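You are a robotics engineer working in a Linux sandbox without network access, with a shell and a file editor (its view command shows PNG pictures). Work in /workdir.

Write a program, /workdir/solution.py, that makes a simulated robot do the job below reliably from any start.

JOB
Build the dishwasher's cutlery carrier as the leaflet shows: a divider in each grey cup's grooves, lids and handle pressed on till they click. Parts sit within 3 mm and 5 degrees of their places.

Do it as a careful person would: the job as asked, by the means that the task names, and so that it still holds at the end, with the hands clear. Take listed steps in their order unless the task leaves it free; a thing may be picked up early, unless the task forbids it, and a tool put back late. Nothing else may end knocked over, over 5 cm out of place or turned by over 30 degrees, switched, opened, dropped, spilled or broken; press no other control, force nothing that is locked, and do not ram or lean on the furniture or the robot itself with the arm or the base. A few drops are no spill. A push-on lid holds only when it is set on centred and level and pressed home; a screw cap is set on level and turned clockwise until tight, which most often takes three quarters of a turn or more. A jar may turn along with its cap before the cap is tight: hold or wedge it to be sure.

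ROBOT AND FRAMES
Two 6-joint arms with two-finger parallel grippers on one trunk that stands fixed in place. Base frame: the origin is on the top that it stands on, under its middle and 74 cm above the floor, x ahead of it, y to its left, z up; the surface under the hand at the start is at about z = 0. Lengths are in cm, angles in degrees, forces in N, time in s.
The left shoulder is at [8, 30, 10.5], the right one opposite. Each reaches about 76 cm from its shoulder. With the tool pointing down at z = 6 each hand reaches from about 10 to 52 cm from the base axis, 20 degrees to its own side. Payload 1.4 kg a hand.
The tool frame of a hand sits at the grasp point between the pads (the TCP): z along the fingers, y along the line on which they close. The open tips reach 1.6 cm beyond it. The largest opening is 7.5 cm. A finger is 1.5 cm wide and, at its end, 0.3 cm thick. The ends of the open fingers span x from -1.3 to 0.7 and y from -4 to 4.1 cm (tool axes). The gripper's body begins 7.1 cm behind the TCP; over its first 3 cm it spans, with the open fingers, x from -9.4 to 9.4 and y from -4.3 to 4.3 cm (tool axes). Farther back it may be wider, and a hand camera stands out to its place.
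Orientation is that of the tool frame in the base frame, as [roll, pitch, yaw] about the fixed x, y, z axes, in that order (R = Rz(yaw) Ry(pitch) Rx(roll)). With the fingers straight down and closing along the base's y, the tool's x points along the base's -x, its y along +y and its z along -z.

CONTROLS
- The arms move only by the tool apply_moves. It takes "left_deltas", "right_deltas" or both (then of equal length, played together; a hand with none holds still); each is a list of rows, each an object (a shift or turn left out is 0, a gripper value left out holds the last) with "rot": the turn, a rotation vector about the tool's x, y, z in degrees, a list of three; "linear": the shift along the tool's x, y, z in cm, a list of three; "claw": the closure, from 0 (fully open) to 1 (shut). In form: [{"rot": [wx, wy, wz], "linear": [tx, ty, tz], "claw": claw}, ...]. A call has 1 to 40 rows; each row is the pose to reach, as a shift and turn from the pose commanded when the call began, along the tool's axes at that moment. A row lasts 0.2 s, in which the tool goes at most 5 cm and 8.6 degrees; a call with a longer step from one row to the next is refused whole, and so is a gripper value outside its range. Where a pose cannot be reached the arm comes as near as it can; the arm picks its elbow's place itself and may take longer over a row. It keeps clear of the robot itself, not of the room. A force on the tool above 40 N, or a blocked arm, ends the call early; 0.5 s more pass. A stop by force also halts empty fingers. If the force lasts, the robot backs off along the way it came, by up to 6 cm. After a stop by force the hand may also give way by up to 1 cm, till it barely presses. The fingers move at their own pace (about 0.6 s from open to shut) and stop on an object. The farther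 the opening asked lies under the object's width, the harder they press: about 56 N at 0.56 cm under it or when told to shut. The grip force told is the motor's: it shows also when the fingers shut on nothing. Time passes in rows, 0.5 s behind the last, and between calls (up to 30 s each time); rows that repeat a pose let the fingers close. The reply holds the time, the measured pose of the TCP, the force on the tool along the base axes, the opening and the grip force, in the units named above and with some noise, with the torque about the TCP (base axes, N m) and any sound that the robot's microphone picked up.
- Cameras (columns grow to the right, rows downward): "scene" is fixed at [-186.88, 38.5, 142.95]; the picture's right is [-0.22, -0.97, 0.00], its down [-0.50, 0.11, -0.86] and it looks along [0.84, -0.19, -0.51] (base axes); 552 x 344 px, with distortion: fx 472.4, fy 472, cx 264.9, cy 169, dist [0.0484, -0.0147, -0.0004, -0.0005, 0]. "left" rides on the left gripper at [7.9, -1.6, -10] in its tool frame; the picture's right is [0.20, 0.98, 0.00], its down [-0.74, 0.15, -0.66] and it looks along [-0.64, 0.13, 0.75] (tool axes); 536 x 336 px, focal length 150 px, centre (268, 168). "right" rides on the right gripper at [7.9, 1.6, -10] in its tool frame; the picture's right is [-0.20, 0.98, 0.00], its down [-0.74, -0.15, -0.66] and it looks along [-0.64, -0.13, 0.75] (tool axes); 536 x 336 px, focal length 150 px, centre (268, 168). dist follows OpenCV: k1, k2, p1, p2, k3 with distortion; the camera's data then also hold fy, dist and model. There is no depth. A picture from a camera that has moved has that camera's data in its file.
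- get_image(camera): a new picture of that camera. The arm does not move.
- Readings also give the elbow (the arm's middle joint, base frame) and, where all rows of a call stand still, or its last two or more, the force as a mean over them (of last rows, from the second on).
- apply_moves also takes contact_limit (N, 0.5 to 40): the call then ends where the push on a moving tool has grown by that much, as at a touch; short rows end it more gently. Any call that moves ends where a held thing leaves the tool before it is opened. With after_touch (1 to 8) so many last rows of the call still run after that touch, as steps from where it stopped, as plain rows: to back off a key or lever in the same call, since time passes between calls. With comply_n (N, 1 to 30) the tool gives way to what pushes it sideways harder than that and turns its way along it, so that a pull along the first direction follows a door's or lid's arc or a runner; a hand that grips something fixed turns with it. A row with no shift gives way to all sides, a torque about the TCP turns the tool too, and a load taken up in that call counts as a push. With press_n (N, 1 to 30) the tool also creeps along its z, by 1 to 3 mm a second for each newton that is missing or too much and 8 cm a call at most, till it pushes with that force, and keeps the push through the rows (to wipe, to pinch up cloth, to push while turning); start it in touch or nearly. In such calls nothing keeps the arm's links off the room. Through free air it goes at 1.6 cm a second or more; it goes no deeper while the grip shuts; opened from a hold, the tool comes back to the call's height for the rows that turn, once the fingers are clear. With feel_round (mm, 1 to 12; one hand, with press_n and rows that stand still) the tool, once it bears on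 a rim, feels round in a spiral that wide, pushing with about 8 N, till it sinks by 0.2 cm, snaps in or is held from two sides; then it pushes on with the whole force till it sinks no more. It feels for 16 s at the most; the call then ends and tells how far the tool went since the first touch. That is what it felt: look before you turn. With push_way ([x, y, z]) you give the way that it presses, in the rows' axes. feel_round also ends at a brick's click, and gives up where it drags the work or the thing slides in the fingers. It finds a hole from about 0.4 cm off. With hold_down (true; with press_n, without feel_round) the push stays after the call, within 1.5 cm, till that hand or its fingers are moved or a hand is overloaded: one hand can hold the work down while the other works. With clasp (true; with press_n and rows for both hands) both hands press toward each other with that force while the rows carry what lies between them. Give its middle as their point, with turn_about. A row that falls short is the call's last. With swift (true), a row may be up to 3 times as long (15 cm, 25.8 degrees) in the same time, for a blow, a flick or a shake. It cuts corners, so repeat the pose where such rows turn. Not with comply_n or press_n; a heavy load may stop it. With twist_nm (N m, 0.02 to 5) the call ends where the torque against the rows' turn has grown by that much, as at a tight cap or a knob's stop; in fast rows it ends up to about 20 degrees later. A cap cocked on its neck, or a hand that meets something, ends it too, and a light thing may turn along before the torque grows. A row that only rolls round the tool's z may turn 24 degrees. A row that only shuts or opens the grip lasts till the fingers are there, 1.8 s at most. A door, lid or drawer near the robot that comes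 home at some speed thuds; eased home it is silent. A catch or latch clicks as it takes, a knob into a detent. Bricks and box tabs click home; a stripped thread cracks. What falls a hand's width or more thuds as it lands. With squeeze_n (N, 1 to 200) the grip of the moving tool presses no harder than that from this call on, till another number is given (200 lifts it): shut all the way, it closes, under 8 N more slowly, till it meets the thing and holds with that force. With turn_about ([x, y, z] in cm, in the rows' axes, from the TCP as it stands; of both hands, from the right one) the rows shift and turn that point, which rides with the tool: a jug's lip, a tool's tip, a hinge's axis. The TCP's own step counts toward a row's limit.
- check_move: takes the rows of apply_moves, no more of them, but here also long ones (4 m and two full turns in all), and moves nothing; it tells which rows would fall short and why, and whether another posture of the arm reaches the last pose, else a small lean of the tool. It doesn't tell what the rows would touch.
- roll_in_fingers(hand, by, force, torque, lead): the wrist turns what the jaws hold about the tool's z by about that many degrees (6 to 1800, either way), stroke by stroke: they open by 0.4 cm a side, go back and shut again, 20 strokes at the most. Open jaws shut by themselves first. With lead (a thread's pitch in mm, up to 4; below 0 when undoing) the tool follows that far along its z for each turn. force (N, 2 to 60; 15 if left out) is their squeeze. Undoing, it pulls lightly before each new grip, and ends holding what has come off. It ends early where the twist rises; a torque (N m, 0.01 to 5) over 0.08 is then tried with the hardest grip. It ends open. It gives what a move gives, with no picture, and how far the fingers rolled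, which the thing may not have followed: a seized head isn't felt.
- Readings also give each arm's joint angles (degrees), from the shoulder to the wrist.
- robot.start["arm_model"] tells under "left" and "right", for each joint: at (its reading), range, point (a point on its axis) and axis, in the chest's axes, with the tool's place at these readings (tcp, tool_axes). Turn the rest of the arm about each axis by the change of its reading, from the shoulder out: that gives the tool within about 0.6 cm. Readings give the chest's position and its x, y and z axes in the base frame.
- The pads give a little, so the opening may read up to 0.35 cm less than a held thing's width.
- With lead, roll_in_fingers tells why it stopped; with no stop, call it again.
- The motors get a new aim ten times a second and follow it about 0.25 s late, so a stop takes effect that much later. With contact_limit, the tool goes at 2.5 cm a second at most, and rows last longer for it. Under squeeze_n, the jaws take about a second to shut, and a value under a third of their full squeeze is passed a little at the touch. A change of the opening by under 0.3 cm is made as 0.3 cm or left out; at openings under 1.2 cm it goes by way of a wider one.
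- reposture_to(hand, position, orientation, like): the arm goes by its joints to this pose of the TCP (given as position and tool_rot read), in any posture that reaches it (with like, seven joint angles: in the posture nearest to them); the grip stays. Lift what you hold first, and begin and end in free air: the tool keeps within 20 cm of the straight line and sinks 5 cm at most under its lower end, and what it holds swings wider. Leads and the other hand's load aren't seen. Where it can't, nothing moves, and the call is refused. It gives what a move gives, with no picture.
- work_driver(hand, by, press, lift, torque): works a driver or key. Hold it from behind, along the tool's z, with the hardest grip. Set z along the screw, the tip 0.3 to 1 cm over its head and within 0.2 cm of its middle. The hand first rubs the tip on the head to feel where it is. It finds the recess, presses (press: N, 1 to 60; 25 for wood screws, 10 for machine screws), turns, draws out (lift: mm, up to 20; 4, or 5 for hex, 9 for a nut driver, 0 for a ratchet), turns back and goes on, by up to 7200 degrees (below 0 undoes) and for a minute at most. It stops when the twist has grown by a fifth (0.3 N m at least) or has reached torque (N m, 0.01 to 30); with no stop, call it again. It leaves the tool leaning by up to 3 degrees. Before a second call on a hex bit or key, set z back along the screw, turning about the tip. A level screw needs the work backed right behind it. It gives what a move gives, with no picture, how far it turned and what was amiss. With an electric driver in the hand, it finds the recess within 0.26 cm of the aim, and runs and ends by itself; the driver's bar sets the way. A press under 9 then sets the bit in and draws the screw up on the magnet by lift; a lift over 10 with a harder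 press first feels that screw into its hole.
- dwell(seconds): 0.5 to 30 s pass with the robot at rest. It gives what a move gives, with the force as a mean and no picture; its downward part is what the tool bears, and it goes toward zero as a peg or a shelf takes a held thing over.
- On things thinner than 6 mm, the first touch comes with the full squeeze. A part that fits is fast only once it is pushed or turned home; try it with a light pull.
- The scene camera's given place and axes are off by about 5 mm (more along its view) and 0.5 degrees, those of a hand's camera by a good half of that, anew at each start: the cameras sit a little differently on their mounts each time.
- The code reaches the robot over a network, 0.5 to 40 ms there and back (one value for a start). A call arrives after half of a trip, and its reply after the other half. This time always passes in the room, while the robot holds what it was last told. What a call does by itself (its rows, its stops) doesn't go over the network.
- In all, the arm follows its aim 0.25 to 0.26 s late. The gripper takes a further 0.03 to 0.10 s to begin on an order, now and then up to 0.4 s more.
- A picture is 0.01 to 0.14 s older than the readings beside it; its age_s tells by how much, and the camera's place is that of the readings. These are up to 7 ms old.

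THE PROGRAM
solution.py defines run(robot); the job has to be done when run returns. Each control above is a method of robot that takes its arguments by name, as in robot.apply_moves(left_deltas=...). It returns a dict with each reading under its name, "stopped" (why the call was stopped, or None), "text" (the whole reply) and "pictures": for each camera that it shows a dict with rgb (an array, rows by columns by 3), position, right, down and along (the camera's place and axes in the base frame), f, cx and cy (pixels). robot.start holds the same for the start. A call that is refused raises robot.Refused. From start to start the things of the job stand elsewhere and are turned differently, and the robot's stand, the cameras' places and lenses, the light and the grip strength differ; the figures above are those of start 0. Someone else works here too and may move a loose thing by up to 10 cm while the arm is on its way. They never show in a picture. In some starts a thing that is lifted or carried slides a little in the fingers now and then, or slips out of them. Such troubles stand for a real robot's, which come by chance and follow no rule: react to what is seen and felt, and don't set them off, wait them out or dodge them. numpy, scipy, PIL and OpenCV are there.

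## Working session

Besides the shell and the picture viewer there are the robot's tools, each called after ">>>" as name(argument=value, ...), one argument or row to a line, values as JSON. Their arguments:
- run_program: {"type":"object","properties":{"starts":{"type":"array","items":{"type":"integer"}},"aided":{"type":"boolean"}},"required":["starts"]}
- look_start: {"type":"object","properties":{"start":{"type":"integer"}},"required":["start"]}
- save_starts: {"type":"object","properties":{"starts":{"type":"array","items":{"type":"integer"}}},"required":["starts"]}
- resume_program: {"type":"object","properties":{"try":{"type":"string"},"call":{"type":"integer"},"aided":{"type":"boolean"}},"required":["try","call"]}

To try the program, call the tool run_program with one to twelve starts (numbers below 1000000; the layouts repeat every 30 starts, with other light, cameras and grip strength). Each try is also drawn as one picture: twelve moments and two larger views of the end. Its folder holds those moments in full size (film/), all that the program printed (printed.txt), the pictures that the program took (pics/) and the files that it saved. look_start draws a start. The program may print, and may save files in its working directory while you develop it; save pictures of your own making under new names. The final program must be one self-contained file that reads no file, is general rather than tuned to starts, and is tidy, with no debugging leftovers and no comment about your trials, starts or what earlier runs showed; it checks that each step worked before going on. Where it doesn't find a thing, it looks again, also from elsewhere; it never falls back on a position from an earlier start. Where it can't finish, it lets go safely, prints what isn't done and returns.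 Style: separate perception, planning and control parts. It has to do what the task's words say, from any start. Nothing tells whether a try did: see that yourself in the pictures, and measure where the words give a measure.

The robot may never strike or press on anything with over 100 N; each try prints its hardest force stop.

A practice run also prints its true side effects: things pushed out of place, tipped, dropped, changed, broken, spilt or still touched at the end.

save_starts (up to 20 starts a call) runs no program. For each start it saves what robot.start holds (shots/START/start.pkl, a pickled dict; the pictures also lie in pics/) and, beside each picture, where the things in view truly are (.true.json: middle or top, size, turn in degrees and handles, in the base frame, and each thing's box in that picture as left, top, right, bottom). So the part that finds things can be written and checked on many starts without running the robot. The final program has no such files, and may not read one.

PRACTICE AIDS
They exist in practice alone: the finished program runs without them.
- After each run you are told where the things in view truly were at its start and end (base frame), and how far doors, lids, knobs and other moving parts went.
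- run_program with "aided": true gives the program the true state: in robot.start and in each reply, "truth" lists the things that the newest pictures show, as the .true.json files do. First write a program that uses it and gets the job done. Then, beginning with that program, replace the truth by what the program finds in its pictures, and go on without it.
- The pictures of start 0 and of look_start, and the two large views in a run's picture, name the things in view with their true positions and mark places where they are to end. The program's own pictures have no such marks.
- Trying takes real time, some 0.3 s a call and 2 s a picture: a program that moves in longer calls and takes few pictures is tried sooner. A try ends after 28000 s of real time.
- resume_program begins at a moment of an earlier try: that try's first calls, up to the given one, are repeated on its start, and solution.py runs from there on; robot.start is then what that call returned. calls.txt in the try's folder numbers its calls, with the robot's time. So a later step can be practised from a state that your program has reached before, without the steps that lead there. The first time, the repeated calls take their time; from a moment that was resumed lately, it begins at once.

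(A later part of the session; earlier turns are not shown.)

```bash
cd /workdir; cat src/d_search.py; cat src/f_control.py
```

```text
class View:
    """A picture, where its camera stood, and what the known things hide in it."""

    def __init__(self, world, picture):
        self.picture = picture
        self.to_camera = picture.to_camera()
        self.nearest = self.paint([box for part in world.parts for box in carry(part.pose(), part.kind.boxes)])

    def paint(self, boxes, values=None):
        """A layer that holds, for each pixel, the value (or else the distance) of the nearest box there."""
        layer = np.full(self.picture.blind.shape, np.inf, np.float32)
        boxes = carry(self.to_camera, np.reshape(boxes, (-1, 8, 3)))
        distances = np.linalg.norm(boxes, axis=2).min(1)
        for k in np.argsort(-distances):
            if boxes[k, :, 2].min() > 0.5:
                hull = cv2.convexHull(np.int32(self.picture.project(boxes[k]) + 0.5))
                cv2.fillConvexPoly(layer, hull, float((distances if values is None else values)[k]))
        return layer

    def seen(self, poses, points):
        """Pixels of a thing's points at each pose, and how much each counts: nothing if hidden, less if far."""
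        points = carry(np.float32(self.to_camera @ poses), np.float32(points))
        pixels, distances = self.picture.project(points), np.linalg.norm(points, axis=-1)
        free = self.picture.shows(points) & (distances < self.picture.lookup(self.nearest, pixels))
        return pixels, free * np.minimum(45 / distances, 1) ** 2


class Hunt:
    """Searches pictures for a thing on the table, together with what stands in it."""

    def __init__(self, world, pictures, root):
        self.views, self.rng = [View(world, picture) for picture in pictures], world.rng
        pieces = [(part.kind, inverse(root.pose()) @ part.pose()) for part in root.members()]
        self.boxes = np.concatenate([carry(pose, kind.boxes) for kind, pose in pieces])
        self.hues = np.concatenate([kind.box_hues for kind, _ in pieces])
        self.probes = np.concatenate([0.6 * self.boxes[:, k] + 0.4 * self.boxes.mean(1) for k in (0, 3, 5, 6)])
        rows = np.concatenate([np.dstack([carry(pose, solid.points), carry(pose, solid.points + 0.2 * solid.along),
                                          solid.outward @ pose[:3, :3].T])[solid.convex]
                               for solid, pose in [(kind.plain, pose) for kind, pose in pieces]])
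        self.edges = np.float32(np.moveaxis(rows[self.rng.permutation(len(rows))[:150]], 2, 0))
        self.enough = 0.6 * np.sqrt(len(pictures))

    def colouring(self, poses):
        """The share of the thing that has the right hue in the pictures, at each pose."""
        right = total = 0
        for view in self.views:
            pixels, weights = view.seen(poses, self.probes)
            right += np.mean(weights * (view.picture.lookup(view.picture.hues, pixels) == np.tile(self.hues, 4)), 1)
            total += weights.mean(1)
        return right / np.maximum(total, self.enough)

    def outline(self, poses, samples=150):
        """How well the thing's edges match the pictures, at each pose."""
        (points, ahead, outward), matched, total = self.edges[:, :samples], 0, 0
        for view in self.views:
            eyes = np.float32(inverse(view.to_camera @ poses)[:, None, :3, 3])
            facing = ((eyes - points) * outward > 0.05).any(2)
            pixels, weights = view.seen(poses, points)
            weights *= facing / (facing.sum(1, keepdims=True) + 1)
            run = view.picture.project(carry(np.float32(view.to_camera @ poses), ahead)) - pixels
            direction = np.round(np.arctan2(run[..., 1:], run[..., :1]) * 8 / np.pi).astype(int) % 8
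            match = np.take_along_axis(view.picture.lookup(view.picture.directions, pixels), direction, 2)[..., 0]
            matched, total = matched + (match * weights).sum(1), total + weights.sum(1)
        return matched / np.maximum(total, self.enough)

    def merit(self, poses):
        return self.outline(poses) + 0.4 * self.colouring(poses)

    def places(self, rest, count):
        """The likeliest distinct poses of the thing resting in one way, with their merits."""
        def poses(rows):
            return on_table(*rows.T) @ rest

        period = 180 if rest[2, 2] > 0.999 else 360
        cells = np.mgrid[-14:64:1.5, -78:50:1.5, 0:1].reshape(3, -1).T
        cells = cells[self.colouring(poses(cells)) > 0.25]
        rows = (cells[:, None] + np.outer(np.arange(0, period, 15), [0, 0, 1])).reshape(-1, 3)
        colouring = self.colouring(poses(rows))
        rows, colouring = rows[colouring > 0.45], colouring[colouring > 0.45]
        rows = rows[np.argsort(-self.outline(poses(rows), 24) - 0.2 * colouring)[:1200]]
        for kept, apart, jitter in ((30, 1.5, 1.0), (10, 2.0, 0.5), (count, 2.5, 0)):
            if not len(rows):
                return []
            merits, best = self.merit(poses(rows)), []
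            while len(best) < kept and merits.max() > 0:
                best.append((merits.max(), rows[merits.argmax()]))
                away = rows - best[-1][1]
                away[:, 2] = ((away[:, 2] + period / 2) % period - period / 2) / 12
                merits[np.linalg.norm(away, axis=1) < apart] = 0
            steps = self.rng.normal(0, jitter, (30, 3)) * [0.6, 0.6, 5] * (np.arange(30) > 0)[:, None]
            rows = np.reshape([row + steps for _, row in best], (-1, 3))
        return [(merit, poses(row[None])[0]) for merit, row in best]

    def quality(self, pose, fits):
        """Rates a fitted pose by its edges, the telling hue inside its outline and other hues just outside it."""
        boxes, hue, counts = carry(pose, self.boxes), self.hues.max(), np.zeros(4)
        for view in self.views:
            body = np.uint8(view.paint(boxes, self.hues) == hue)
            free, right = view.picture.blind == 0, view.picture.hues == hue
            inside = free & (body > 0) & (view.paint(boxes) < view.nearest)
            wide, narrow = (cv2.dilate(body, np.ones((k, k))) for k in (9, 3))
            ring = free & (wide > narrow) & np.isinf(view.nearest)
            counts += right[inside].sum(), inside.sum(), np.sum(~right[ring]), ring.sum()
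        inside, outside = counts[::2] / (counts[1::2] + 10)
        sizes = np.array([fit.size for fit in fits])
        score = sizes @ [fit.score for fit in fits] / (sizes.sum() + 5)
        self.detail = score, self.merit(pose[None])[0], inside, outside
        return score * self.merit(pose[None])[0] * min(inside / 0.8, 1) * (0.3 + 0.7 * outside)


class Sighting:
    """A place in one picture where a thing may be, though the camera's own place is still in doubt."""

    def __init__(self, world, hunt, root, pose):
        view, = hunt.views
        self.world, self.picture, self.kind, self.seen = world, view.picture, root.kind, view.to_camera @ pose
        with world.on_trial(root), world.as_in(self.picture) as hand:
            self.lay(root)
            fit = self.apply(root)
            self.seen = world.seen_from(hand, root)[0]
            self.quality = hunt.quality(inverse(view.to_camera) @ self.seen, [fit])

    def lay(self, root):
        pose = self.picture.hand.camera() @ self.seen
        root.lay(on_table(*pose[:2, 3], heading(pose)), 10)

    def apply(self, root):
        """Takes the thing to lie in this line of sight and fits it there."""
        sightline = shift(*self.kind.middle)
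        sightline[:3, :3] = Rotation.align_vectors(inverse(self.seen)[:3, 3] - self.kind.middle, [0, 0, 1])[0].as_matrix()
        information = np.linalg.inv(spread(0.5, 0.5, 4, 4, 4, 4, about=sightline))
        self.world.absorb(self.picture.hand, root, self.seen, information, np.zeros(6))
        return self.world.fit(self.picture.hand, self.picture, root)

    def shows(self, root):
        """Whether this is a known thing seen again; if so, the sighting takes over which way round it is."""
        pose, jacobian = self.world.seen_from(self.picture.hand, root)
        covariance = jacobian @ self.world.covariance @ jacobian.T + spread(0.4, 0.4, 0.4, 2, 2, 2)
        for seen in self.seen @ turn("z", [0, 180]):
            miss = to_twist(inverse(pose) @ seen)
            if miss @ np.linalg.solve(covariance, miss) < 20:
                self.seen = seen
                return True
        return False


def taken(world, kind, pose):
    """Whether a thing at this pose would stand in one that is already known."""
    return any(np.mean(np.all(np.abs(carry(inverse(part.pose()) @ pose, kind.dots) - part.kind.middle)
                              < part.kind.plain.high - part.kind.middle, 1)) > 0.1 for part in world.parts)


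def calibrate(world, pictures):
    """Finds the green and blue things picture by picture, the clearest first, which ties the cameras together."""
    roots = {root.kind: root for root in world.missing() if root.kind in (GREEN_CUP, *LIDS)}
    sightings = []
    for picture, root in itertools.product(pictures, roots.values()):
        hunt = Hunt(world, [picture], root)
        sightings += [Sighting(world, hunt, root, pose) for merit, pose in hunt.places(np.eye(4), 3) if merit > 0.7]
    for sighting in sorted(sightings, key=lambda sighting: -sighting.quality):
        if sighting.quality < 0.45:
            break
        with world.as_in(sighting.picture) as hand:
            root = next(filter(sighting.shows, world.all(sighting.kind)), None)
            spare = [part for part in world.missing() if part.kind is sighting.kind]
            if root is None and spare and not taken(world, sighting.kind, hand.camera() @ sighting.seen):
                root = spare[0]
                sighting.lay(root)
            if root:
                sighting.apply(root)


def fit_in_all(world, pictures, root, pose):
    """Takes a thing to lie about there and fits it and what stands in it in each picture, the nearest first."""
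    root.lay(pose, 0.5)
    fits = []
    for picture in sorted(pictures, key=lambda picture: -picture.size_of(root.kind, picture.to_camera() @ pose))[:6]:
        with world.as_in(picture) as hand:
            fits += [world.fit(hand, picture, part) for part in world.largest_first(hand, picture) if part.root() is root]
    return fits


def find(world, pictures, root):
    """Searches the pictures together for a missing thing and, if it shows, tracks it from then on."""
    hunt = Hunt(world, pictures, root)
    places = [place for rest in root.kind.rests for place in hunt.places(rest, 3) if not taken(world, root.kind, place[1])]
    rated = []
    for merit, pose in sorted(places, key=lambda place: -place[0])[:3]:
        with world.on_trial(root):
            fits = fit_in_all(world, pictures, root, pose)
            rated.append((hunt.quality(root.pose(), fits), root.pose(), hunt.detail))
    quality, pose, _ = max(rated, key=lambda entry: entry[0], default=(0, None, 0))
    world.log = rated
    if quality > root.kind.least_quality:
        fit_in_all(world, pictures, root, pose)
    return root.found


# ======================================================================================
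# Control
# ======================================================================================

class Arm:
    """Moves one arm and keeps the world's readings up to date."""

    FRICTION = np.array([0.2, 0.25, 0.25, 0.25, 0.3, 0.25])
    STIFFNESS = np.array([80, 80, 80, 10, 10, 10])

    def __init__(self, robot, world, side):
        self.robot, self.world, self.side = robot, world, side
        self.hand = world.hands[side]
        self.hand.read(robot.start)
        self.aim, self.trim = self.hand.joints, np.zeros(6)
        self.clicks, self.latest = 0, None

    def listen(self, reply):
        self.clicks += reply["text"].count("snap")
        return reply

    def play(self, postures, opening=None, **options):
        """Commands these postures, one to a row. Returns False if the arm was stopped."""
        for first in range(0, len(postures), 40):
            batch = np.array(postures[first:first + 40])
            tools = link_frames(self.hand.sign, np.vstack([self.aim, batch]))[-1]
            rows = [{"linear": twist[:3].tolist(), "rot": np.degrees(twist[3:]).tolist()}
                    for twist in map(to_twist, inverse(tools[0]) @ tools[1:])]
            if opening is not None:
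                rows[0]["claw"] = float(1 - opening / OPEN)
            reply = self.listen(self.robot.apply_moves(**{self.side + "_deltas": rows}, **options))
            for hand in self.world.hands.values():
                hand.read(reply)
            stopped = reply["stopped"] or "out of reach" in reply["text"]
            self.aim, self.trim = (self.hand.joints, np.zeros(6)) if stopped else (batch[-1], self.trim)
            self.check_load()
            if stopped:
                return False
        return True

    def check_load(self):
        part = self.world.load(self.hand)
        if part and not self.holds(self.hand.grip):
            part.lose()
            raise Setback(f"the {part.kind.name} slipped out of the fingers")

    def holds(self, grip):
        return max(grip.width - 0.4, 0.1) < self.hand.opening < grip.width + 0.3

    def follow(self, corners, speed=4.0, **options):
        """Runs through postures at up to `speed` cm a row, starting and ending gently."""
        path = np.concatenate([beads_of_joints(a, b, 0.5) for a, b in zip(corners, corners[1:])])
        tools = link_frames(self.hand.sign, path)[-1]
        steps = inverse(tools[:-1]) @ tools[1:]
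        turns = np.degrees(Rotation.from_matrix(steps[:, :3, :3]).magnitude())
        rows = np.r_[0, np.cumsum(np.maximum(np.linalg.norm(steps[:, :3, 3], axis=1) / speed, turns / min(7.5, 4 * speed)) + 1e-6)]
        count = int(np.ceil(rows[-1])) + 1 + 2 * (rows[-1] > 0.7)
        paces = np.minimum(np.minimum(np.arange(1, count + 1), np.arange(count, 0, -1) - 0.3) / 2.5, 1)
        marks = np.cumsum(paces) / paces.sum() * rows[-1]
        return self.play(np.stack([np.interp(marks, rows, joint) for joint in path.T], 1), **options)

    def travel(self, goal, opening=None):
        """Goes to a posture round whatever is in the way."""
        part = self.world.load(self.hand)
        load = part and (part.kind, part.local())
        corners = Room(self.world, self.hand).route(self.hand.joints, goal, max(self.hand.opening, opening or 0),
                                                    load, self.world.rng)
        self.trim = np.zeros(6)
        if not self.follow([self.aim, *corners[1:]], 3.0 if load else 4.0, opening=opening):
            raise Setback(f"the {self.side} arm was stopped on its way")
        if not load and np.abs(self.aim - self.hand.joints).max() > 1.0:
            self.aim = self.hand.joints

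    def joints_for(self, tool):
        joints = self.hand.joints_for(tool)
        if np.min(joint_room(joints)) < 0.7:
            raise Setback(f"out of the {self.side} arm's reach")
        return joints

    def slide(self, *tools, speed=1.5, **options):
        """Takes the tool along straight lines, leading each joint by what its friction holds back."""
        corners = [self.aim]
        last, joints = self.hand.pose(), self.hand.joints
        for tool in tools:
            count = int(np.ceil(max(np.divide(gap(last, tool), (1.0, 3.0))) + 1e-6))
            postures = self.joints_for(np.array([between(last, tool, (k + 1) / count) for k in range(count)]))
            leads = self.FRICTION * np.tanh(np.diff(np.vstack([joints, postures]), axis=0) / 0.08)
            corners += list(postures + self.trim + leads)
            last, joints = tool, postures[-1]
        return self.follow(corners, speed, **options)

    def settle(self, tool, within=0.1, point=np.zeros(3), tries=3):
        """Slides to a pose and corrects till a point of the tool lies that near its place."""
        for _ in range(tries):
            if not self.slide(tool):
                raise Setback(f"the {self.side} hand met something")
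            self.trim = np.clip(self.trim + 0.5 * (self.joints_for(tool) - self.hand.joints), -1.5, 1.5)
            miss = carry(self.hand.pose(), point[None])[0] - carry(tool, point[None])[0]
            if np.linalg.norm(miss * [1, 1, 0.7]) < within and gap(self.hand.pose(), tool)[1] < 0.7:
                break

    def press(self, point, done):
        """Pushes straight down on a point, harder and harder till done() or the arm's limit.

        Each soft joint is led by as much as it takes to bring up the force.
        """
        rest = self.hand.joints + self.trim
        axes = joint_axes(self.hand.sign, self.hand.frames(self.hand.joints))
        per_newton = -np.degrees((axes[2] + axes[3] * point[1] - axes[4] * point[0]) / 100 / self.STIFFNESS)
        for newtons in (10, 18, 24, 29, 34, 39):
            if done() or not self.follow([self.aim, rest + newtons * per_newton], 0.6):
                break
        self.follow([self.aim, rest], 1.0)
        return done()

    def rise(self):
        """Takes the gripper's body straight up from where it starts, then draws the arm in."""
        start, body = link_frames(self.hand.sign, self.aim)[-1], shift(-3, 0, -8)
        outward = turn("z", -self.hand.sign * self.aim[0])
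        postures = []
        for share in np.linspace(0.1, 1, 10):
            pose = raised(start @ body, share * max(34 - (start @ body)[2, 3], 0))
            pose[:3, :3] = (outward @ turn("y", -35 * share) @ inverse(outward) @ pose)[:3, :3]
            postures.append(solve_joints(self.hand.sign, pose @ inverse(body)))
        self.follow([self.aim, *postures, survey_joints(self.hand.sign, self.aim[0])])

    def grip(self):
        self.play([self.aim], 0, squeeze_n=40)

    def set_opening(self, opening, **options):
        self.play([self.aim] * 2, opening, **options)

    def picture(self):
        shot = self.listen(self.robot.get_image(camera=self.side))["pictures"][self.side]
        self.latest = Picture(shot, self.hand)
        return self.latest

    def look(self, *wanted):
        return self.world.track(self.hand, self.picture(), wanted)
```

```bash
cd /workdir; cat src/e_planning.py
```

```text
# ======================================================================================
# Planning
# ======================================================================================

class Room:
    """What one arm has to keep clear of, with the other one parked or where it is."""

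    FAR = 4.0

    def __init__(self, world, hand, without=(), other_parked=False):
        self.hand, other = hand, world.other(hand)
        self.things = [(part.kind, np.float32(inverse(part.pose()))) for part in world.parts
                       if part.parent is not hand and part not in without] + [(TRUNK, np.eye(4))]
        frames = other.frames(parked_joints(other.sign) if other_parked else other.joints)
        self.other = [np.float32(row[::2]) for row in arm_balls(frames)]

    def gaps(self, points, radii=0.0):
        """How far the balls of each row stay from all things, up to FAR."""
        points, radii = np.float32(points), np.broadcast_to(np.float32(radii), points.shape[1])
        gaps, reach = np.full(points.shape[:2], self.FAR), self.FAR + radii[:, None]
        for kind, to_own in self.things:
            own = carry(to_own, points)
            near = np.nonzero(((own > kind.plain.low - reach) & (own < kind.plain.high + reach)).all(2))
            gaps[near] = np.minimum(gaps[near], kind.distance(own[near]) - radii[near[1]])
        return gaps.min(1)

    def clearance(self, joints, opening, load=None, floor=0.0):
        """The least gap at each posture. `load` is the held thing's kind and its pose in the tool."""
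        frames = self.hand.frames(joints)
        centres, radii = arm_balls(frames)
        dots = finger_dots(opening)
        if load:
            dots = np.concatenate([dots, carry(load[1], load[0].dots)])
        dots = carry(frames[-1], dots)
        to_other = np.linalg.norm(np.float32(centres[:, ::2, None]) - self.other[0], axis=3) - self.other[1]
        to_base = np.linalg.norm(centres[:, 13:] - arm_base(self.hand.sign)[:3, 3], axis=2) - radii[13:]
        return np.minimum.reduce([self.gaps(centres, radii), self.gaps(dots),
                                  (centres[..., 2] - radii).min(1) - 3, dots[..., 2].min(1) - floor,
                                  (to_other.min(2) - radii[::2]).min(1) - 3, to_base.min(1) - 7])

    def route(self, start, goal, opening, load, rng):
        """Postures that lead from start to goal through free air, by the shortest way found."""
        def gaps(postures):
            return self.clearance(postures, opening, load, floor=2.5)

        at_start, at_goal = gaps(np.array([start, goal]))

        def free(corners):
            path = np.concatenate([beads_of_joints(a, b) for a, b in zip(corners, corners[1:])])
            from_start, to_goal = (np.abs(path - end).max(1) for end in (start, goal))
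            needed = np.minimum.reduce([at_start - 0.2 + from_start / 15, at_goal - 0.2 + to_goal / 15,
                                        np.full(len(path), 1.5)])
            return np.all(gaps(path[::4]) >= needed[::4]) and np.all(gaps(path) >= needed)

        if free([start, goal]):
            return [start, goal]
        shares = rng.uniform(-0.1, 1.1, (300, 1))
        lifts = rng.uniform(0, 1, (300, 1)) * [0, -25, -10, -25, 0, 0] + rng.normal(0, 1, (300, 6)) * [8, 8, 8, 8, 12, 15]
        vias = np.clip(start + shares * (goal - start) + lifts, JOINT_LOW + 4, JOINT_HIGH - 4)
        vias = vias[gaps(vias) > 1.5]
        options = [[start, via, goal] for via in vias[:60]]
        options += [[start, *sorted(pair, key=lambda via: np.abs(via - start).sum()), goal]
                    for pair in zip(vias, vias[1:])]
        for lift in np.outer((0.4, 0.7, 1.0, 1.5), [0, -20, -5, -20, 0, 0]):
            ends = np.clip([start + lift, goal + lift], JOINT_LOW + 4, JOINT_HIGH - 4)
            options += [[start, ends[0], goal], [start, ends[1], goal], [start, *ends, goal]]
        options.sort(key=lambda corners: np.linalg.norm(np.diff(corners, axis=0) * [1, 1, 1, 0.7, 0.5, 0.3], axis=1).sum())
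        for corners in options:
            if free(corners):
                return corners
        raise Setback(f"no free way for the {self.hand.side} arm")


def beads_of_joints(start, end, step=2.0):
    count = int(np.ceil(np.max(np.abs(end - start) * [1, 1, 1, 0.7, 0.5, 0.4]) / step)) + 1
    return np.linspace(start, end, max(count, 2))


def finger_dots(opening):
    """Points along the edges of both fingers, in the tool frame."""
    return np.concatenate([beads(corners[k], corners[k + 4], 0.6)
                           for corners in finger_corners(opening) for k in range(8)])


def survey_joints(sign, swing, roll=0):
    """A high posture that looks over the table; swing turns the arm toward the trunk and roll the camera."""
    joints = solve_joints(sign, pointing_down([26, 30 * sign, 26], 0, 30))
    joints[[0, 5]] = swing, roll
    return joints


def parked_joints(sign):
    return survey_joints(sign, -25)


SWEEP = [(-50, 100), (-10, 100), (30, 100), (70, 90), (80, 30), (65, -100), (15, -100), (-35, -100)]


def side_views(world, picture, seat):
    """Postures from which the picture's camera sees a seat's mouth best from across its length."""
    hand, (x, y) = picture.hand, Entry.figures(seat.kind)[0]
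    targets = carry(seat.pose(), np.array(list(itertools.product((x, -x), (y + 0.4, -y - 0.4),
                                                                 seat.depth + np.array([0.3, 3])))))
    postures = world.rng.uniform([-40, -30, 30, -30, 35, -112], [110, 70, 150, 80, 145, 112], (20000, 6))
    cameras = hand.camera_at(postures)
    rays = targets - cameras[:, None, :3, 3]
    merits = (picture.shows(carry(inverse(cameras), targets)) * np.linalg.norm(np.cross(rays, seat.pose()[:3, 0]), axis=2)
              / np.linalg.norm(rays, axis=2) ** 2)
    room, chosen = Room(world, hand), np.argsort(-merits.sum(1))[:1500]
    chosen = chosen[room.clearance(postures[chosen], hand.opening, floor=3) > 3][:150]
    for k in chosen:
        for kind, to_own in room.things:
            merits[k] *= ~kind.plain.hides(carry(to_own, cameras[k, None, :3, 3])[0], carry(to_own, targets))
    ends = merits[chosen].reshape(len(chosen), 2, -1).sum(2)
    return postures[chosen[np.argsort(-np.sqrt(ends).sum(1))]]


class Grip:
    """A way to hold a part: the tool's pose in the part's axes, the width held and the opening to let go."""

    BACK = shift(0, 0, -4)

    def __init__(self, pose, width, opening, cost=0.0):
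        self.pose, self.width, self.opening, self.cost = pose, width, opening, cost


@functools.cache
def grips_of(kind):
    """All grips on a part that leave the fingers clear of the rest of it."""
    if kind in CUPS:
        ways = [((side * 2.75, y, 9.3), 90, 0.3, 2.6, 0) for side in (1, -1) for y in (-2, 2)]
        ways += [((0, side * 4.35, 9.3), 0, 0.3, 2.6, 0.3) for side in (1, -1)]
    elif kind in LIDS:
        ways = [((0, 0, 2.8), 0, 1.15, 3.2, 0), ((0, 0, 2.8), 90, 3.0, 5.2, 0.8)]
    elif kind is DIVIDER:
        ways = [((0, 0, 8.7), 0, 0.27, 2.2, 0)]
    elif kind is HANDLE:
        ways = [((x, 0, 17.0), 0, 2.35, 5.0, abs(x) / 3) for x in (-3.5, 0, 3.5)]
    else:
        ways = [((x, 0, 2.9), 90, 0.2, 2.6, abs(x) / 10) for x in (-6.2, 0, 6.2)]
    grips = [Grip(pointing_down(point, facing + about, pitch), width, opening, cost + abs(pitch - 15) / 20)
             for point, facing, width, opening, cost in ways
             for about in (0, 180) for pitch in (-20, -10, 0, 10, 17, 24, 30, 36, 43, 50)]
    return [grip for grip in grips if kind.distance(carry(grip.pose, finger_dots(grip.opening))).min() > 0.1]


class Place:
    """Where a part is taken or left, and the poses by which it gets there."""

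    def __init__(self, pose, way=(), entry=None):
        self.pose, self.way, self.entry = pose, list(way) or [raised(pose, 3)], entry


class Entry:
    """How a part goes into its seat: leaning, it dips in with one corner, is drawn to the walls and set upright."""

    def __init__(self, seat, corner, flip):
        self.seat, self.corner, self.flip = seat, np.array(corner), turn("z", flip)
        self.half, self.leans, self.dip, self.back, self.over = self.figures(seat.kind)
        self.tip, self.offset = shift(*self.corner * self.half, 0), np.zeros(2)

    @staticmethod
    def figures(kind):
        """Half the entering size, the leans, the dip, and the corner's offsets before and after it is drawn."""
        if kind in CUPS:
            return (2.9, 4.5), (8, 5), 0.5, (-0.25, -0.35), (0.3, 0.25)
        if kind in LIDS:
            return (2.55, 4.15), (7, 4.5), 0.4, (-0.35, -0.35), (0.25, 0.25)
        if kind is DIVIDER:
            return (2.55, 0), (12, 0), 0.55, (-0.6, 0), (0.35, 0)
        return (13.75, 1.0), (0, 16), 0.45, (0, -0.4), (0, 0.5)

    def probe(self, distance):
        """Aims that far to one side, in the direction in which no leaning helps."""
        self.offset = distance * np.equal(self.leans, 0)

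    def pose(self, height, toward=(0, 0), leaning=(0, 0)):
        """The part's pose with its leading corner that high over its final place."""
        about_y, about_x = self.corner * self.leans * leaning
        at_tip = shift(*self.corner * toward + self.offset, height) @ turn("y", about_y) @ turn("x", -about_x)
        return self.seat.pose() @ self.tip @ at_tip @ inverse(self.tip) @ self.flip

    def approach(self):
        """Poses that lead to the waiting one; the handle comes in from the side, astride the cups."""
        aside = [self.pose(self.seat.depth + 2, (0, 8 * self.corner[0]), (1, 1))]
        return aside * (self.seat.kind is HANDLE) + [self.waiting()]

    def waiting(self):
        return self.pose(self.seat.depth + 1.5, (0.7 * (self.seat.kind in CUPS), 0), (1, 1))

    def poised(self):
        return self.pose(self.seat.depth + 0.35, self.back, (1, 1))

    def dipping(self):
        low, drawn = self.seat.depth - self.dip, (self.back[0], self.over[1])
        return [self.pose(low, self.back, (1, 1)), self.pose(low, drawn, (1, 1)), self.pose(low, drawn, (1, 0)),
                self.pose(low, (self.over[0], 0), (1, 0)), self.pose(low, (self.over[0], 0)), self.pose(low - 0.3)]

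    def levels(self):
        """The heights at which to check that the part goes on sinking."""
        depth = self.seat.depth
        return [depth - self.dip - 0.3] + [depth - 1.9] * (depth > 3) + [-0.2] * (depth > 1)

    def height(self, pose):
        """How far the highest corner of a part at this pose is above its final place."""
        return carry(inverse(self.seat.pose()) @ pose, CUBE * [*self.half, 0])[:, 2].max()

    def place(self):
        return Place(self.pose(0), self.approach() + [self.poised(), self.pose(self.seat.depth)], self)


class Seat:
    """A place in the carrier or a stand: what goes there, into which part, how deep, and with how much play."""

    def __init__(self, kind, holder, local, depth, play):
        self.kind, self.holder, self.local, self.depth, self.play = kind, holder, local, depth, play
        self.part = None

    def pose(self):
        return self.holder.pose() @ self.local

    def places(self):
        both = Entry.figures(self.kind)[1][1] > 0
        return [Entry(self, (x, y), flip).place() for x in (1, -1) for y in (1, -1)[:1 + both] for flip in (0, 180)]


class Step:
    """One hand takes a part with a grip and leaves it at a place."""

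    def __init__(self, part=None, hand=None, grip=None, place=None, cost=np.inf):
        self.part, self.hand, self.grip, self.place, self.cost = part, hand, grip, place, cost


class Mover:
    """Finds the best way to bring one part somewhere, setting it down in between if need be."""

    RELAY_COST = 2.0

    def __init__(self, world, part, along=()):
        self.part, self.grips = part, grips_of(part.kind)
        self.held = isinstance(part.parent, Hand)
        if self.held:
            self.grips = self.grips + [Grip(inverse(part.local()), part.parent.grip.width, part.parent.grip.opening)]
        self.options = [(hand, grip) for hand in world.hands.values() for grip in self.grips]
        self.grip_costs = np.array([grip.cost for _, grip in self.options])
        self.rooms = {hand: Room(world, hand, [part, *along], other_parked=True) for hand in world.hands.values()}
        self.room = next(iter(self.rooms.values()))

    def postures(self, place):
        """The joints for every hand and grip: at the place, drawn back from it and on the way to it."""
        grips = np.array([grip.pose for grip in self.grips])[:, None]
        tools = np.concatenate([place.pose @ grips, place.pose @ grips @ Grip.BACK, place.way @ grips], 1)
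        return np.concatenate([hand.joints_for(tools) for hand in self.rooms])

    def reach_costs(self, place):
        joints = self.postures(place)
        room = joint_room(joints).min(1)
        return np.where(room > 3 - self.held, 8 / np.maximum(room, 1) + np.abs(joints[:, 0, 4] - 90) / 40, np.inf)

    def costs(self, place, wanted=True):
        """What speaks against each of the wanted hands and grips at a place."""
        costs, joints = np.where(wanted, self.reach_costs(place), np.inf), self.postures(place)
        for (hand, opening), group in itertools.groupby(np.nonzero(costs < np.inf)[0],
                                                        lambda k: (self.options[k][0], self.options[k][1].opening)):
            index = list(group)
            gaps = self.rooms[hand].clearance(joints[index].reshape(-1, 6), opening).reshape(len(index), -1).min(1)
            costs[index] += np.where(gaps > 0.2, 0.4 / np.maximum(gaps, 0.1), np.inf)
        return costs

    def fits(self, place):
        """Whether the part itself finds room on its way to an entry."""
        return self.room.gaps(carry(np.array(place.way[:-1]), self.part.kind.dots)).min() > 0.05

    def taking(self):
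        if self.held:
            return np.array([0 if option == (self.part.parent, self.grips[-1]) else np.inf for option in self.options])
        return self.costs(Place(self.part.pose())) + self.grip_costs

    def direct(self, goals):
        steps = [Step(self.part, *self.options[costs.argmin()], goal, costs.min()) for goal in goals
                 for costs in [self.taking + self.costs(goal, self.taking < np.inf)]]
        return cheapest(steps)

    def spots(self, avoid=(), count=7):
        """Free places on the table in front of the robot, the roomiest first, each turned in many ways."""
        grid = np.array(list(itertools.product(range(16, 42, 2), range(-24, 15, 2), [1.0])))
        ring = carry(turn("z", np.arange(0, 360, 20)), np.array([[3.0, 0, 0], [5.5, 0, 0]])).reshape(-1, 3)
        merits = self.room.gaps(grid[:, None] + ring)
        merits = np.where(merits > 0.6, merits - np.abs(grid[:, 0] - 28) / 15, -np.inf)
        for point in avoid:
            merits[np.linalg.norm(grid[:, :2] - point[:2], axis=1) < 8] = -np.inf
        spots = []
        while len(spots) < count and merits.max() > -np.inf:
            spots.append(grid[np.argmax(merits)])
            merits[np.linalg.norm(grid - spots[-1], axis=1) < 6] = -np.inf
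        return [Place(on_table(*spot[:2], yaw)) for spot in spots for yaw in range(0, 360, 30)]

    def relayed(self, goals):
        """The first step of the best way over a spot on the table."""
        leaving = np.min([self.costs(goal) for goal in goals], 0) + self.grip_costs
        spots = self.spots()
        wanted = np.minimum(self.taking, leaving) < np.inf
        table = np.array([self.reach_costs(spot) for spot in spots])
        checked = set()
        while len(spots):
            totals = (table + self.taking).min(1) + (table + leaving).min(1) + self.RELAY_COST
            best = np.argmin(totals)
            if best in checked or totals[best] == np.inf:
                return Step(self.part, *self.options[np.argmin(table[best] + self.taking)], spots[best], totals[best])
            table[best] = self.costs(spots[best], wanted)
            checked.add(best)
        return Step()


def cheapest(steps):
    return min(steps, key=lambda step: step.cost, default=Step())


def choose_step(world, parts, seat):
    """The best next step toward getting one of the parts into the seat."""
    movers = [Mover(world, part) for part in parts]
    goals = list(filter(movers[0].fits, seat.places()))
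    step = cheapest([mover.direct(goals) for mover in movers])
    if step.cost > 5 and goals and seat.kind in CUPS + LIDS:
        return cheapest([step] + [mover.relayed(goals) for mover in movers])
    return step


def awkwardness(x, y, yaw):
    """How far the carrier stands from where the arms reach it best from above."""
    return np.hypot(x - 22, 0.7 * (y + 10)) + np.maximum(np.abs(yaw % 180 - 76) - 10, 0) / 4


def haul_paths(world, frame):
    """Ways of the carrier to a handier place, the best first: its poses, the points swept and the lids in the way."""
    members, start = frame.members(), np.r_[frame.pose()[:2, 3], heading(frame.pose())]
    lids = [part for part in world.parts if part.kind in LIDS and part.parent is None]
    room = Room(world, world.hands["right"], members + lids)
    dots = np.concatenate([carry(inverse(frame.pose()) @ part.pose(), part.kind.dots[::3]) for part in members])
    goals = np.mgrid[18:31:2, -28:-3:2, 56:110:10].reshape(3, -1).T.astype(float)
    goals[:, 2] = start[2] + (goals[:, 2] - start[2] + 90) % 180 - 90
    gains = awkwardness(*start) - awkwardness(*goals.T) - np.linalg.norm((goals - start) * [1, 1, 0.25], axis=1) / 10
    options = []
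    for gain, goal in sorted(zip(gains, goals), key=lambda pair: -pair[0])[:150]:
        path = on_table(*np.linspace(start, goal, 9).T)
        swept = carry(path, dots)
        gaps = [room.gaps(swept)] + [lid.kind.distance(carry(inverse(lid.pose()), swept.reshape(-1, 3)))
                                     .reshape(9, -1).min(1) for lid in lids]
        blocked, *met = [np.any(row < np.minimum(row[0] - 0.1 + np.arange(9) / 4, 1.2)) for row in gaps]
        if not blocked and gain - 3 * sum(met) > 1.5:
            options.append((gain - 3 * sum(met), path[1:], swept, list(itertools.compress(lids, met))))
    return [option[1:] for option in sorted(options, key=lambda option: -option[0])]


def choose_haul(world, frame):
    """The best step toward drawing the carrier to a handier place: by one of its parts, or a lid out of the way."""
    members = frame.members()
    movers = [(Mover(world, part).taking, Mover(world, part, members)) for part in members if part.kind is not DIVIDER]
    for path, swept, lids in haul_paths(world, frame)[:10]:
        steps = []
        for taking, mover in movers:
            way = path @ inverse(frame.pose()) @ mover.part.pose()
            costs = taking + mover.costs(Place(way[-1], way), taking < np.inf)
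            steps.append(Step(mover.part, *mover.options[costs.argmin()], Place(way[-1], way), costs.min()))
        if lids:
            mover = Mover(world, lids[0])
            steps = [mover.direct(mover.spots(swept.reshape(-1, 3)[::5]))]
        if cheapest(steps).cost < 8:
            return cheapest(steps)
    return Step()
```

```bash
cd /workdir; cat src/g_job.py; cat dev/harness.py; cat dev/build.py; cat solution.py
```

```text
# ======================================================================================
# The job
# ======================================================================================

class Builder:
    """Works through the leaflet, checking each step and looking again when one fails."""

    EASY = 4.5

    def __init__(self, robot):
        self.world = world = World()
        self.arms = {hand: Arm(robot, world, side) for side, hand in world.hands.items()}
        self.frame, self.seats, self.racks = world.add(FRAME), [], {}
        for kind in [GREEN_CUP, GREEN_LID] + [BLUE_LID] * 3:
            world.add(kind)
        for kind, stand, xs in ((DIVIDER, DIVIDER_STAND, (-DIVIDER_PITCH, 0, DIVIDER_PITCH)), (HANDLE, HANDLE_STAND, (0,))):
            holder = world.add(stand)
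            for x in xs:
                rack = Seat(kind, holder, shift(x, 0, STAND_FLOOR), stand.plain.high[2] - STAND_FLOOR,
                            spread(0.1, 0.07, 0.02, 1, 0.2, 0.5))
                self.racks[world.add(kind, holder, rack.local, rack.play)] = rack
        for kind in [LEAFLET] + [GREY_CUP] * 3:
            world.add(kind)

    def note(self, *words):
        pass

    # Looking

    def survey(self):
        """Sweeps both cameras over the table and finds what is on it."""
        pictures = []
        for arm in self.arms.values():
            arm.rise()
        for hand, arm in self.arms.items():
            for count, view in enumerate(SWEEP):
                arm.follow([arm.aim, survey_joints(hand.sign, *view)])
                pictures.append(arm.picture())
                if count < 3:
                    self.world.measure_mount(hand, pictures[-1])
            arm.follow([arm.aim, parked_joints(hand.sign)])
        calibrate(self.world, pictures)
        for root in self.world.missing():
            find(self.world, pictures, root)

    def seek(self, root):
        """Looks for a missing thing from fresh viewpoints, first from those that show where it last was."""
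        def shown(view):
            hand, joints = view
            return self.arms[hand].latest.size_of(root.kind, inverse(hand.camera_at(joints)) @ root.pose())

        views = [(hand, survey_joints(hand.sign, *view + self.world.rng.uniform(-12, 3, 2)))
                 for hand in self.arms if not self.world.load(hand) for view in SWEEP]
        views.sort(key=shown, reverse=True)
        pictures = []
        for batch in (views[:4], views[4:9], views[9:]):
            for hand, joints in sorted(batch, key=lambda view: (view[0].sign, view[1][5] > 0, view[1][0])):
                arm = self.use(hand)
                arm.travel(joints)
                arm.look()
                pictures.append(arm.latest)
            if batch and find(self.world, pictures, root):
                return
        raise Setback(f"cannot find the {root.kind.name}")

    def confirm(self, arms, *parts):
        """Looks at parts; a thing on the table that no camera shows where it should be counts as lost."""
        fits = [item for arm in arms for item in arm.look(*parts).items()]
        for root in {part.root() for part in parts}:
            own = [fit for part, fit in fits if part.root() is root]
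            if root.parent is None and not any(fit.good() for fit in own) and sum(fit.size for fit in own) > 40:
                root.lose()
                raise Setback(f"the {root.kind.name} is not where it was")

    def watcher(self, arm, seat):
        """Brings the other arm's camera round to watch the seat, if there is room for it."""
        other = self.arms[self.world.other(arm.hand)]
        for joints in side_views(self.world, other.picture(), seat)[:4]:
            with contextlib.suppress(Setback):
                other.travel(joints)
                return [other]
        return []

    # Handling

    def use(self, hand):
        """The arm of that hand, the other one having made way."""
        self.park(self.world.other(hand))
        return self.arms[hand]

    def park(self, hand):
        if np.abs(hand.joints - parked_joints(hand.sign)).max() > 5:
            self.arms[hand].travel(parked_joints(hand.sign))

    def pinch(self, arm, part, grip):
        arm.travel(arm.joints_for(part.pose() @ grip.pose @ Grip.BACK), grip.opening)
        self.confirm([arm], part)
        arm.slide(part.pose() @ grip.pose @ shift(0, 0, -2.6))
        try:
            self.confirm([arm], part)
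            arm.settle(part.pose() @ grip.pose, 0.2)
            arm.grip()
            self.note("width", arm.hand.opening)
            if not arm.holds(grip):
                part.root().lose()
                raise Setback(f"missed the {part.kind.name}")
        except Setback:
            self.withdraw(arm, grip)
            raise
        arm.hand.grip = grip

    def withdraw(self, arm, grip):
        arm.set_opening(grip.opening)
        arm.slide(arm.hand.pose() @ Grip.BACK)

    def take(self, arm, part, grip):
        hand = arm.hand
        self.pinch(arm, part, grip)
        off = to_twist(inverse(hand.pose()) @ part.pose() @ grip.pose) * [1, 0, 1, 0, 1, 0]
        part.put(hand, from_twist(off) @ inverse(grip.pose), spread(0.12, 0.04, 0.12, 0.4, 0.6, 0.4, about=grip.pose),
                 spread(0.2, 0.01, 0.4, 0.1, 4, 0.1, about=grip.pose))
        arm.slide(raised(hand.pose(), 3))
        arm.look(part)

    def set_down(self, arm, part, pose):
        arm.travel(arm.joints_for(raised(pose, 3) @ inverse(part.local())))
        arm.look(part)
        arm.slide(raised(pose, -0.1) @ inverse(part.local()), speed=1.0)
        part.lay(pose)

    def enter(self, arm, cameras, part, entry):
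        """One attempt to bring the part from its waiting pose to the bottom of the seat."""
        def tool(pose):
            return pose @ inverse(part.local())

        tip, holder = (part.local() @ entry.flip @ entry.tip)[:3, 3], entry.seat.holder
        arm.settle(tool(entry.poised()), 0.25, tip, 2)
        self.confirm(cameras, part, holder)
        arm.settle(tool(entry.poised()), 0.12, tip)
        arm.slide(*map(tool, entry.dipping()), speed=0.4)
        for count, level in enumerate(entry.levels()):
            if count:
                arm.slide(tool(entry.pose(level)), speed=0.4 if level > 0 else 1.0, contact_limit=12)
            for camera in cameras:
                camera.look(part, holder)
            self.note("level", level, entry.height(part.pose()), to_twist(inverse(entry.seat.pose() @ entry.flip) @ part.pose()) * [1, 1, 1, 57, 57, 57])
            if entry.height(part.pose()) > max(level + 0.45, 0.6 if count else 0):
                return False
        return True

    def insert(self, arm, part, entry):
        """Seats the held part, trying anew a little to either side if it meets a rim."""
        def tool(pose):
            return pose @ inverse(part.local())

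        seat, cameras, clicks = entry.seat, [arm], arm.clicks
        needed = CLICKS.get(part.kind, 0) * (seat in self.seats)
        arm.travel(arm.joints_for(tool(entry.approach()[0])))
        if len(entry.approach()) > 1:
            arm.look(part, seat.holder)
            arm.slide(tool(entry.waiting()))
        for attempt, offset in enumerate((0, 0, 0.22, -0.22, 0.44, -0.44)):
            if attempt == (part.kind is not HANDLE):
                cameras += self.watcher(arm, seat)
            entry.probe(offset)
            self.confirm(cameras, part, seat.holder)
            if self.enter(arm, cameras, part, entry) and (
                    not needed or arm.press(seat.pose()[:3, 3], lambda: arm.clicks >= clicks + needed)):
                part.put(seat.holder, seat.local, seat.play)
                seat.part = part
                return
            self.note("attempt failed")
            arm.slide(tool(entry.pose(seat.depth + 0.5)), tool(entry.waiting()))
            seat.holder.root().loosen(seat.holder.root().slack / 4)
        raise Setback(f"the {part.kind.name} does not go in")

    def carry_out(self, step):
        arm, part, place = self.use(step.hand), step.part, step.place
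        self.note(part.kind.name, step.hand.side, "cost", step.cost, place.entry.corner if place.entry else place.pose[:2, 3])
        if part.parent is not step.hand:
            self.take(arm, part, step.grip)
        if place.entry:
            self.insert(arm, part, place.entry)
        else:
            self.set_down(arm, part, place.pose)
        self.withdraw(arm, step.grip)
        self.confirm([arm], part)

    def haul(self, step):
        """Draws the carrier across the table by one of its parts."""
        arm, part = self.use(step.hand), step.part
        self.note("haul", part.kind.name, step.hand.side, step.cost, step.place.pose[:2, 3])
        self.pinch(arm, part, step.grip)
        to_tool, to_frame = (inverse(part.pose()) @ pose for pose in (arm.hand.pose(), self.frame.pose()))
        try:
            arm.slide(*[raised(pose, 0.15) @ to_tool for pose in step.place.way], speed=0.8, contact_limit=15)
        finally:
            pose = arm.hand.pose() @ inverse(to_tool) @ to_frame
            self.frame.lay(on_table(*pose[:2, 3], heading(pose)), 0.4)
            self.withdraw(arm, step.grip)
        self.confirm([arm], part, self.frame)

    # The leaflet's order

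    def next_seat(self):
        """The first empty seat."""
        if not self.seats:
            way = np.sign(self.frame.pose()[1, 0])
            self.seats = [Seat(kind, self.frame, shift(way * BAY_PITCH * bay, 0, FRAME_FLOOR), FRAME_WALL - FRAME_FLOOR,
                               spread(0.06, 0.07, 0.02, 0.1, 0.1, 0.6))
                          for kind, bay in ((GREY_CUP, 1.5), (GREY_CUP, 0.5), (GREY_CUP, -0.5), (GREEN_CUP, -1.5))]
        cups = [seat.part for seat in self.seats[:4]]
        if len(self.seats) == 4 and all(cups):
            snug = spread(0.03, 0.03, 0.02, 0.2, 0.2, 0.4)
            self.seats += [Seat(DIVIDER, cup, shift(0, 0, CUP_FLOOR), CUP_HEIGHT - CUP_FLOOR, snug) for cup in cups[:3]]
            self.seats += [Seat(kind, cup, shift(0, 0, CUP_HEIGHT - LID_SKIRT_HEIGHT), LID_SKIRT_HEIGHT, snug)
                           for cup, kind in zip(cups, [BLUE_LID] * 3 + [GREEN_LID])]
            self.seats += [Seat(HANDLE, self.frame, shift(0, 0, FRAME_FLOOR), SOCKET_TOP - FRAME_FLOOR,
                                spread(0.08, 0.08, 0.03, 1.5, 0.1, 0.3))]
        return next((seat for seat in self.seats if seat.part is None), None)

    def advance(self):
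        """Does the next thing that the job needs. Returns False once nothing is left."""
        if not self.frame.found:
            self.seek(self.frame)
        seat = self.next_seat()
        if seat is None:
            return False
        spare = [part for part in self.world.stock
                 if part.kind is seat.kind and all(part is not other.part for other in self.seats)]
        held = [part for part in spare if part.parent in self.arms]
        for part in held or spare:
            if not part.root().found:
                self.seek(part.root())
        step = choose_step(self.world, held or spare, seat)
        if held and step.cost == np.inf:
            step = self.put_away(held[0])
        elif not held and step.cost > (2 * self.EASY if seat.kind in CUPS + LIDS else self.EASY):
            haul = choose_haul(self.world, self.frame)
            step = haul if haul.cost < np.inf else step
        if step.cost == np.inf:
            raise Setback(f"no way to seat a {seat.kind.name}")
        if step.part.root() is self.frame and not step.place.entry:
            self.haul(step)
        else:
            self.carry_out(step)
        return True

    def put_away(self, part):
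        """The step that returns a held part to its stand or sets it on the table."""
        mover = Mover(self.world, part)
        return mover.direct(self.racks[part].places() if part in self.racks else mover.spots())

    def work(self):
        setbacks = 0
        for _ in range(70):
            try:
                if not self.advance():
                    return
            except Setback as setback:
                print("Setback:", setback)
                self.note("SETBACK", str(setback))
                setbacks += 1
                if setbacks > 12:
                    return

    def leave(self):
        """Lets go of anything still held, takes the hands away and tells what is left undone."""
        for hand in self.arms:
            with contextlib.suppress(Setback):
                if part := self.world.load(hand):
                    step = self.put_away(part)
                    if step.cost < np.inf:
                        self.carry_out(step)
            with contextlib.suppress(Setback):
                self.park(hand)
        seated = [seat.kind for seat in self.seats if seat.part]
        undone = [part.kind for part in self.world.stock if part.kind in (*CUPS, *LIDS, DIVIDER, HANDLE)]
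        for kind in seated:
            undone.remove(kind)
        print("Not in place: " + ", ".join(kind.name for kind in undone) if undone else "The carrier is built.")


def run(robot):
    builder = Builder(robot)
    builder.survey()
    builder.work()
    builder.leave()
"""development harness: logs every call, can seed the world from the truth, checkpoints for resume"""
from util import *
import prog, json, traceback
from layouts import things
class Tap:
    def __init__(s,robot): s.r=robot; s.start=robot.start; s.Refused=robot.Refused; s.n=0; s.t=robot.start.get('t',0); s.last=None; s.truth=robot.start.get('truth')
    def __getattr__(s,name):
        f=getattr(s.r,name)
        def g(**kw):
            s.n+=1; rep=f(**kw); s.last=rep
            if 't' in rep: s.t=rep['t']
            if 'truth' in rep:
                s.truth=rep['truth']
                for t in tlist(s.truth):
                    TRUTH[:]=[o for o in TRUTH if not (o['name']==t['name'] and np.linalg.norm(np.subtract(o['centre'],t['centre']))<3)]+[t]
            if name!='get_image':
                side='left' if 'left_deltas' in kw else 'right'
                extra=[l for l in rep['text'].split('\n') if not l.startswith(('t:','left_','right_','chest')) and 'joints allow' not in l]
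                rows=kw.get(side+'_deltas',[])
                if CFG.get('calls'): out(f"   #{s.n} t={s.t:.1f} {side[0]} rows={len(rows)}",{k:v for k,v in kw.items() if 'deltas' not in k},np.array(rep[side+'_position']),'F',np.array(rep[side+'_wrist_force']),'w',rep[side+'_grip_width'],' | '.join(extra)[:300])
                LOG.append(dict(kind='move',n=s.n,kw=kw,rep={k:v for k,v in rep.items() if k!='pictures'}))
            return rep
        return g
TRUTH=[]; LOG=[]; CFG={}; FILE=[None]
def out(*a):
    if FILE[0] is None: FILE[0]=open('trace.txt','w')
    print(*[('%.2f'%x if isinstance(x,float) else x) for x in a],file=FILE[0],flush=True)
def flush(): save()
def startno(): return int(os.getcwd().split('start')[-1].split('_')[0])
def tlist(truth): return truth['things'] if isinstance(truth,dict) else (truth or [])
def truth_of(part,truth):
    c=carry(part.pose(),((part.kind.fine.low+part.kind.fine.high)/2)[None])[0]
    T=[t for t in tlist(truth) if KIND.get(t['name']) is part.kind]
    if not T: return None,c
    t=min(T,key=lambda t:np.linalg.norm(t['centre']-c)); return t,c
def pname(p): return p.kind.name.replace(' ','_')+str([q for q in p.world.stock if q.kind is p.kind].index(p))
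def snapshot(w): return dict(state=w.state.copy(),cov=np.float32(w.covariance),joints={k:(h.joints,h.opening) for k,h in w.hands.items()},
    parts=[(p.kind.name,p.slot,None if p.parent is None else p.parent.side if isinstance(p.parent,Hand) else w.stock.index(p.parent),p.anchor,p.slack,p.found) for p in w.stock])
KINDS={k.name:k for k in vars(prog).values() if isinstance(k,Kind)}
def restore(d):
    w=World()
    for name,slot,par,anchor,slack,*f in d['parts']:
        p=Part(w,KINDS[name]); p.slot,p.anchor,p.slack,p.found=slot,anchor,slack,f[0] if f else True; w.stock.append(p)
    for p,e in zip(w.stock,d['parts']): p.parent=None if e[2] is None else w.hands[e[2]] if isinstance(e[2],str) else w.stock[e[2]]
    w.state=d['state'].copy(); w.covariance=np.float64(d['cov'])+1e-10*np.eye(len(w.state))
    for k,h in w.hands.items(): h.joints,h.opening=d['joints'][k]
    return w
def patch(tap):
    pic0=Arm.picture; track0=World.track
    def picture(s):
        p=pic0(s); k=sum(e['kind']=='pic' for e in LOG); p.k=k
        LOG.append(dict(kind='pic',k=k,n=tap.n,t=tap.t,h=s.side,pic=tap.last['pictures'][s.side],truth=tap.last.get('truth'),before=snapshot(s.world),tag=''))
        return p
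    def track(s,hand,pic,wanted=(),**kw):
        T0=hand.pose(); fits=track0(s,hand,pic,wanted,**kw)
        e=[e for e in LOG if e['kind']=='pic'][pic.k]; e['after']=snapshot(s); e['after']['cov']=None; e['wanted']=[s.stock.index(p) for p in wanted]
        txt=''
        for p in wanted:
            f=fits[p]; txt+=f" {pname(p)}:{f.score:.2f}/{f.size:.0f}/{f.share:.2f}{'' if f.good() else ' BAD'}{' SHIFTED' if getattr(f,'shifted',0) else ''}"
            t,c=truth_of(p,e['truth'])
            if t and CFG.get('err',1): txt+=f" e={c-t['centre']} {((heading(p.pose())-t['yaw']+90)%180-90):.1f} tilt {np.degrees(np.arccos(min(1,p.pose()[2,2]))):.1f}/{t['tilt']}"
        out(f"  pic{pic.k} #{tap.n} t={tap.t:.1f} {hand.side[0]} jump %.2f %.2f"%gap(T0,hand.pose()),txt,'others',' '.join('%.2f'%f.score+(f'!{pname(p)}/{f.size:.0f}/{f.share:.1f}' if f.score<.36 and f.size>40 and f.share>.5 else '') for p,f in fits.items() if p not in wanted))
        return fits
    Arm.picture=picture; World.track=track
    find0=prog.find
    def find(w,pics,root):
        t0=time.process_time(); ok=find0(w,pics,root); t,c=truth_of(root,TRUTH) if ok else (None,None)
        out('  find',pname(root),ok,len(pics),'pics',['%.2f'%r[0] for r in w.log],root.pose()[:2,3],'%.0f'%heading(root.pose()),'err',(c-t['centre'])[:2] if t else '-','%.0fs'%(time.process_time()-t0)); return ok
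    prog.find=find
    adv0=Builder.advance
    def advance(b):
        seat=b.next_seat() if b.frame.found else None
        if seat and seat.kind.name in CFG.get('ck',()) and seat.kind.name not in CFG.setdefault('done',[]): CFG['done'].append(seat.kind.name); checkpoint(b,tap,seat.kind.name)
        return adv0(b)
    Builder.advance=advance
    Builder.note=lambda s,*a: out(f'[{tap.t:.1f} #{tap.n}]',*a)
class Pk(pickle.Pickler):
    def persistent_id(s,o): return ('kind',o.name) if isinstance(o,Kind) else ('tap',) if isinstance(o,Tap) else None
def checkpoint(b,tap,tag=''):
    with open(f'ck_{tap.n}.pkl','wb') as f: Pk(f).dump(b)
    out('CHECKPOINT',tap.n,tag)
def load_checkpoint(path,tap):
    u=pickle.Unpickler(open(path,'rb')); u.persistent_load=lambda i: KINDS[i[1]] if i[0]=='kind' else tap
    return u.load()
def seed(w,s,noise=.3):
    rng=np.random.default_rng(0)
    for t in things(s%30):
        if t['name'] in KIND and t['name']!='divider': w.add(KIND[t['name']],None,tpose(t)@on_table(*rng.normal(0,noise,2),rng.normal(0,3*noise)),spread(.4,.4,.02,.05,.05,2),LOOSE)
    D=[t for t in things(s%30) if t['name']=='divider']
    if not w.all(DIVIDER_STAND): w.add(DIVIDER_STAND,None,on_table(*np.mean([t['centre'][:2] for t in D],0),D[0]['yaw']),spread(.4,.4,.02,.05,.05,2),LOOSE)
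    for k in (-1,0,1): w.add(DIVIDER,w.all(DIVIDER_STAND)[0],shift(k*DIVIDER_PITCH,0,STAND_FLOOR),spread(.08,.05,.02,1,.3,.5))
    if not w.all(HANDLE_STAND): w.add(HANDLE_STAND,None,shift(0,0,-1.2)@w.all(HANDLE)[0].pose(),spread(.4,.4,.02,.05,.05,2),LOOSE)
    w.all(HANDLE)[0].put(w.all(HANDLE_STAND)[0],shift(0,0,STAND_FLOOR),spread(.1,.1,.02,1,.1,.4))
def save():
    pickle.dump(LOG,open('log.pkl','wb'))
def guarded(f,robot):
    tap=Tap(robot); patch(tap); t0=time.time()
    try: f(tap)
    except Exception: out(traceback.format_exc()); print(traceback.format_exc()[-600:])
    finally: save(); print('calls',tap.n,'sim',tap.t,'real %.0f cpu %.0f'%(time.time()-t0,time.process_time()))
import glob
def build(out='/workdir/dev/prog.py'):
    open(out,'w').write(''.join(open(f).read() for f in sorted(glob.glob('/workdir/src/*.py'))).rstrip()+'\n')
if __name__=='__main__': build()
import sys; sys.path.insert(0,'/workdir/dev')
from harness import *
CFG['calls']=1; CFG['ck']=('handle',)
def run(robot): guarded(prog.run,robot)
```

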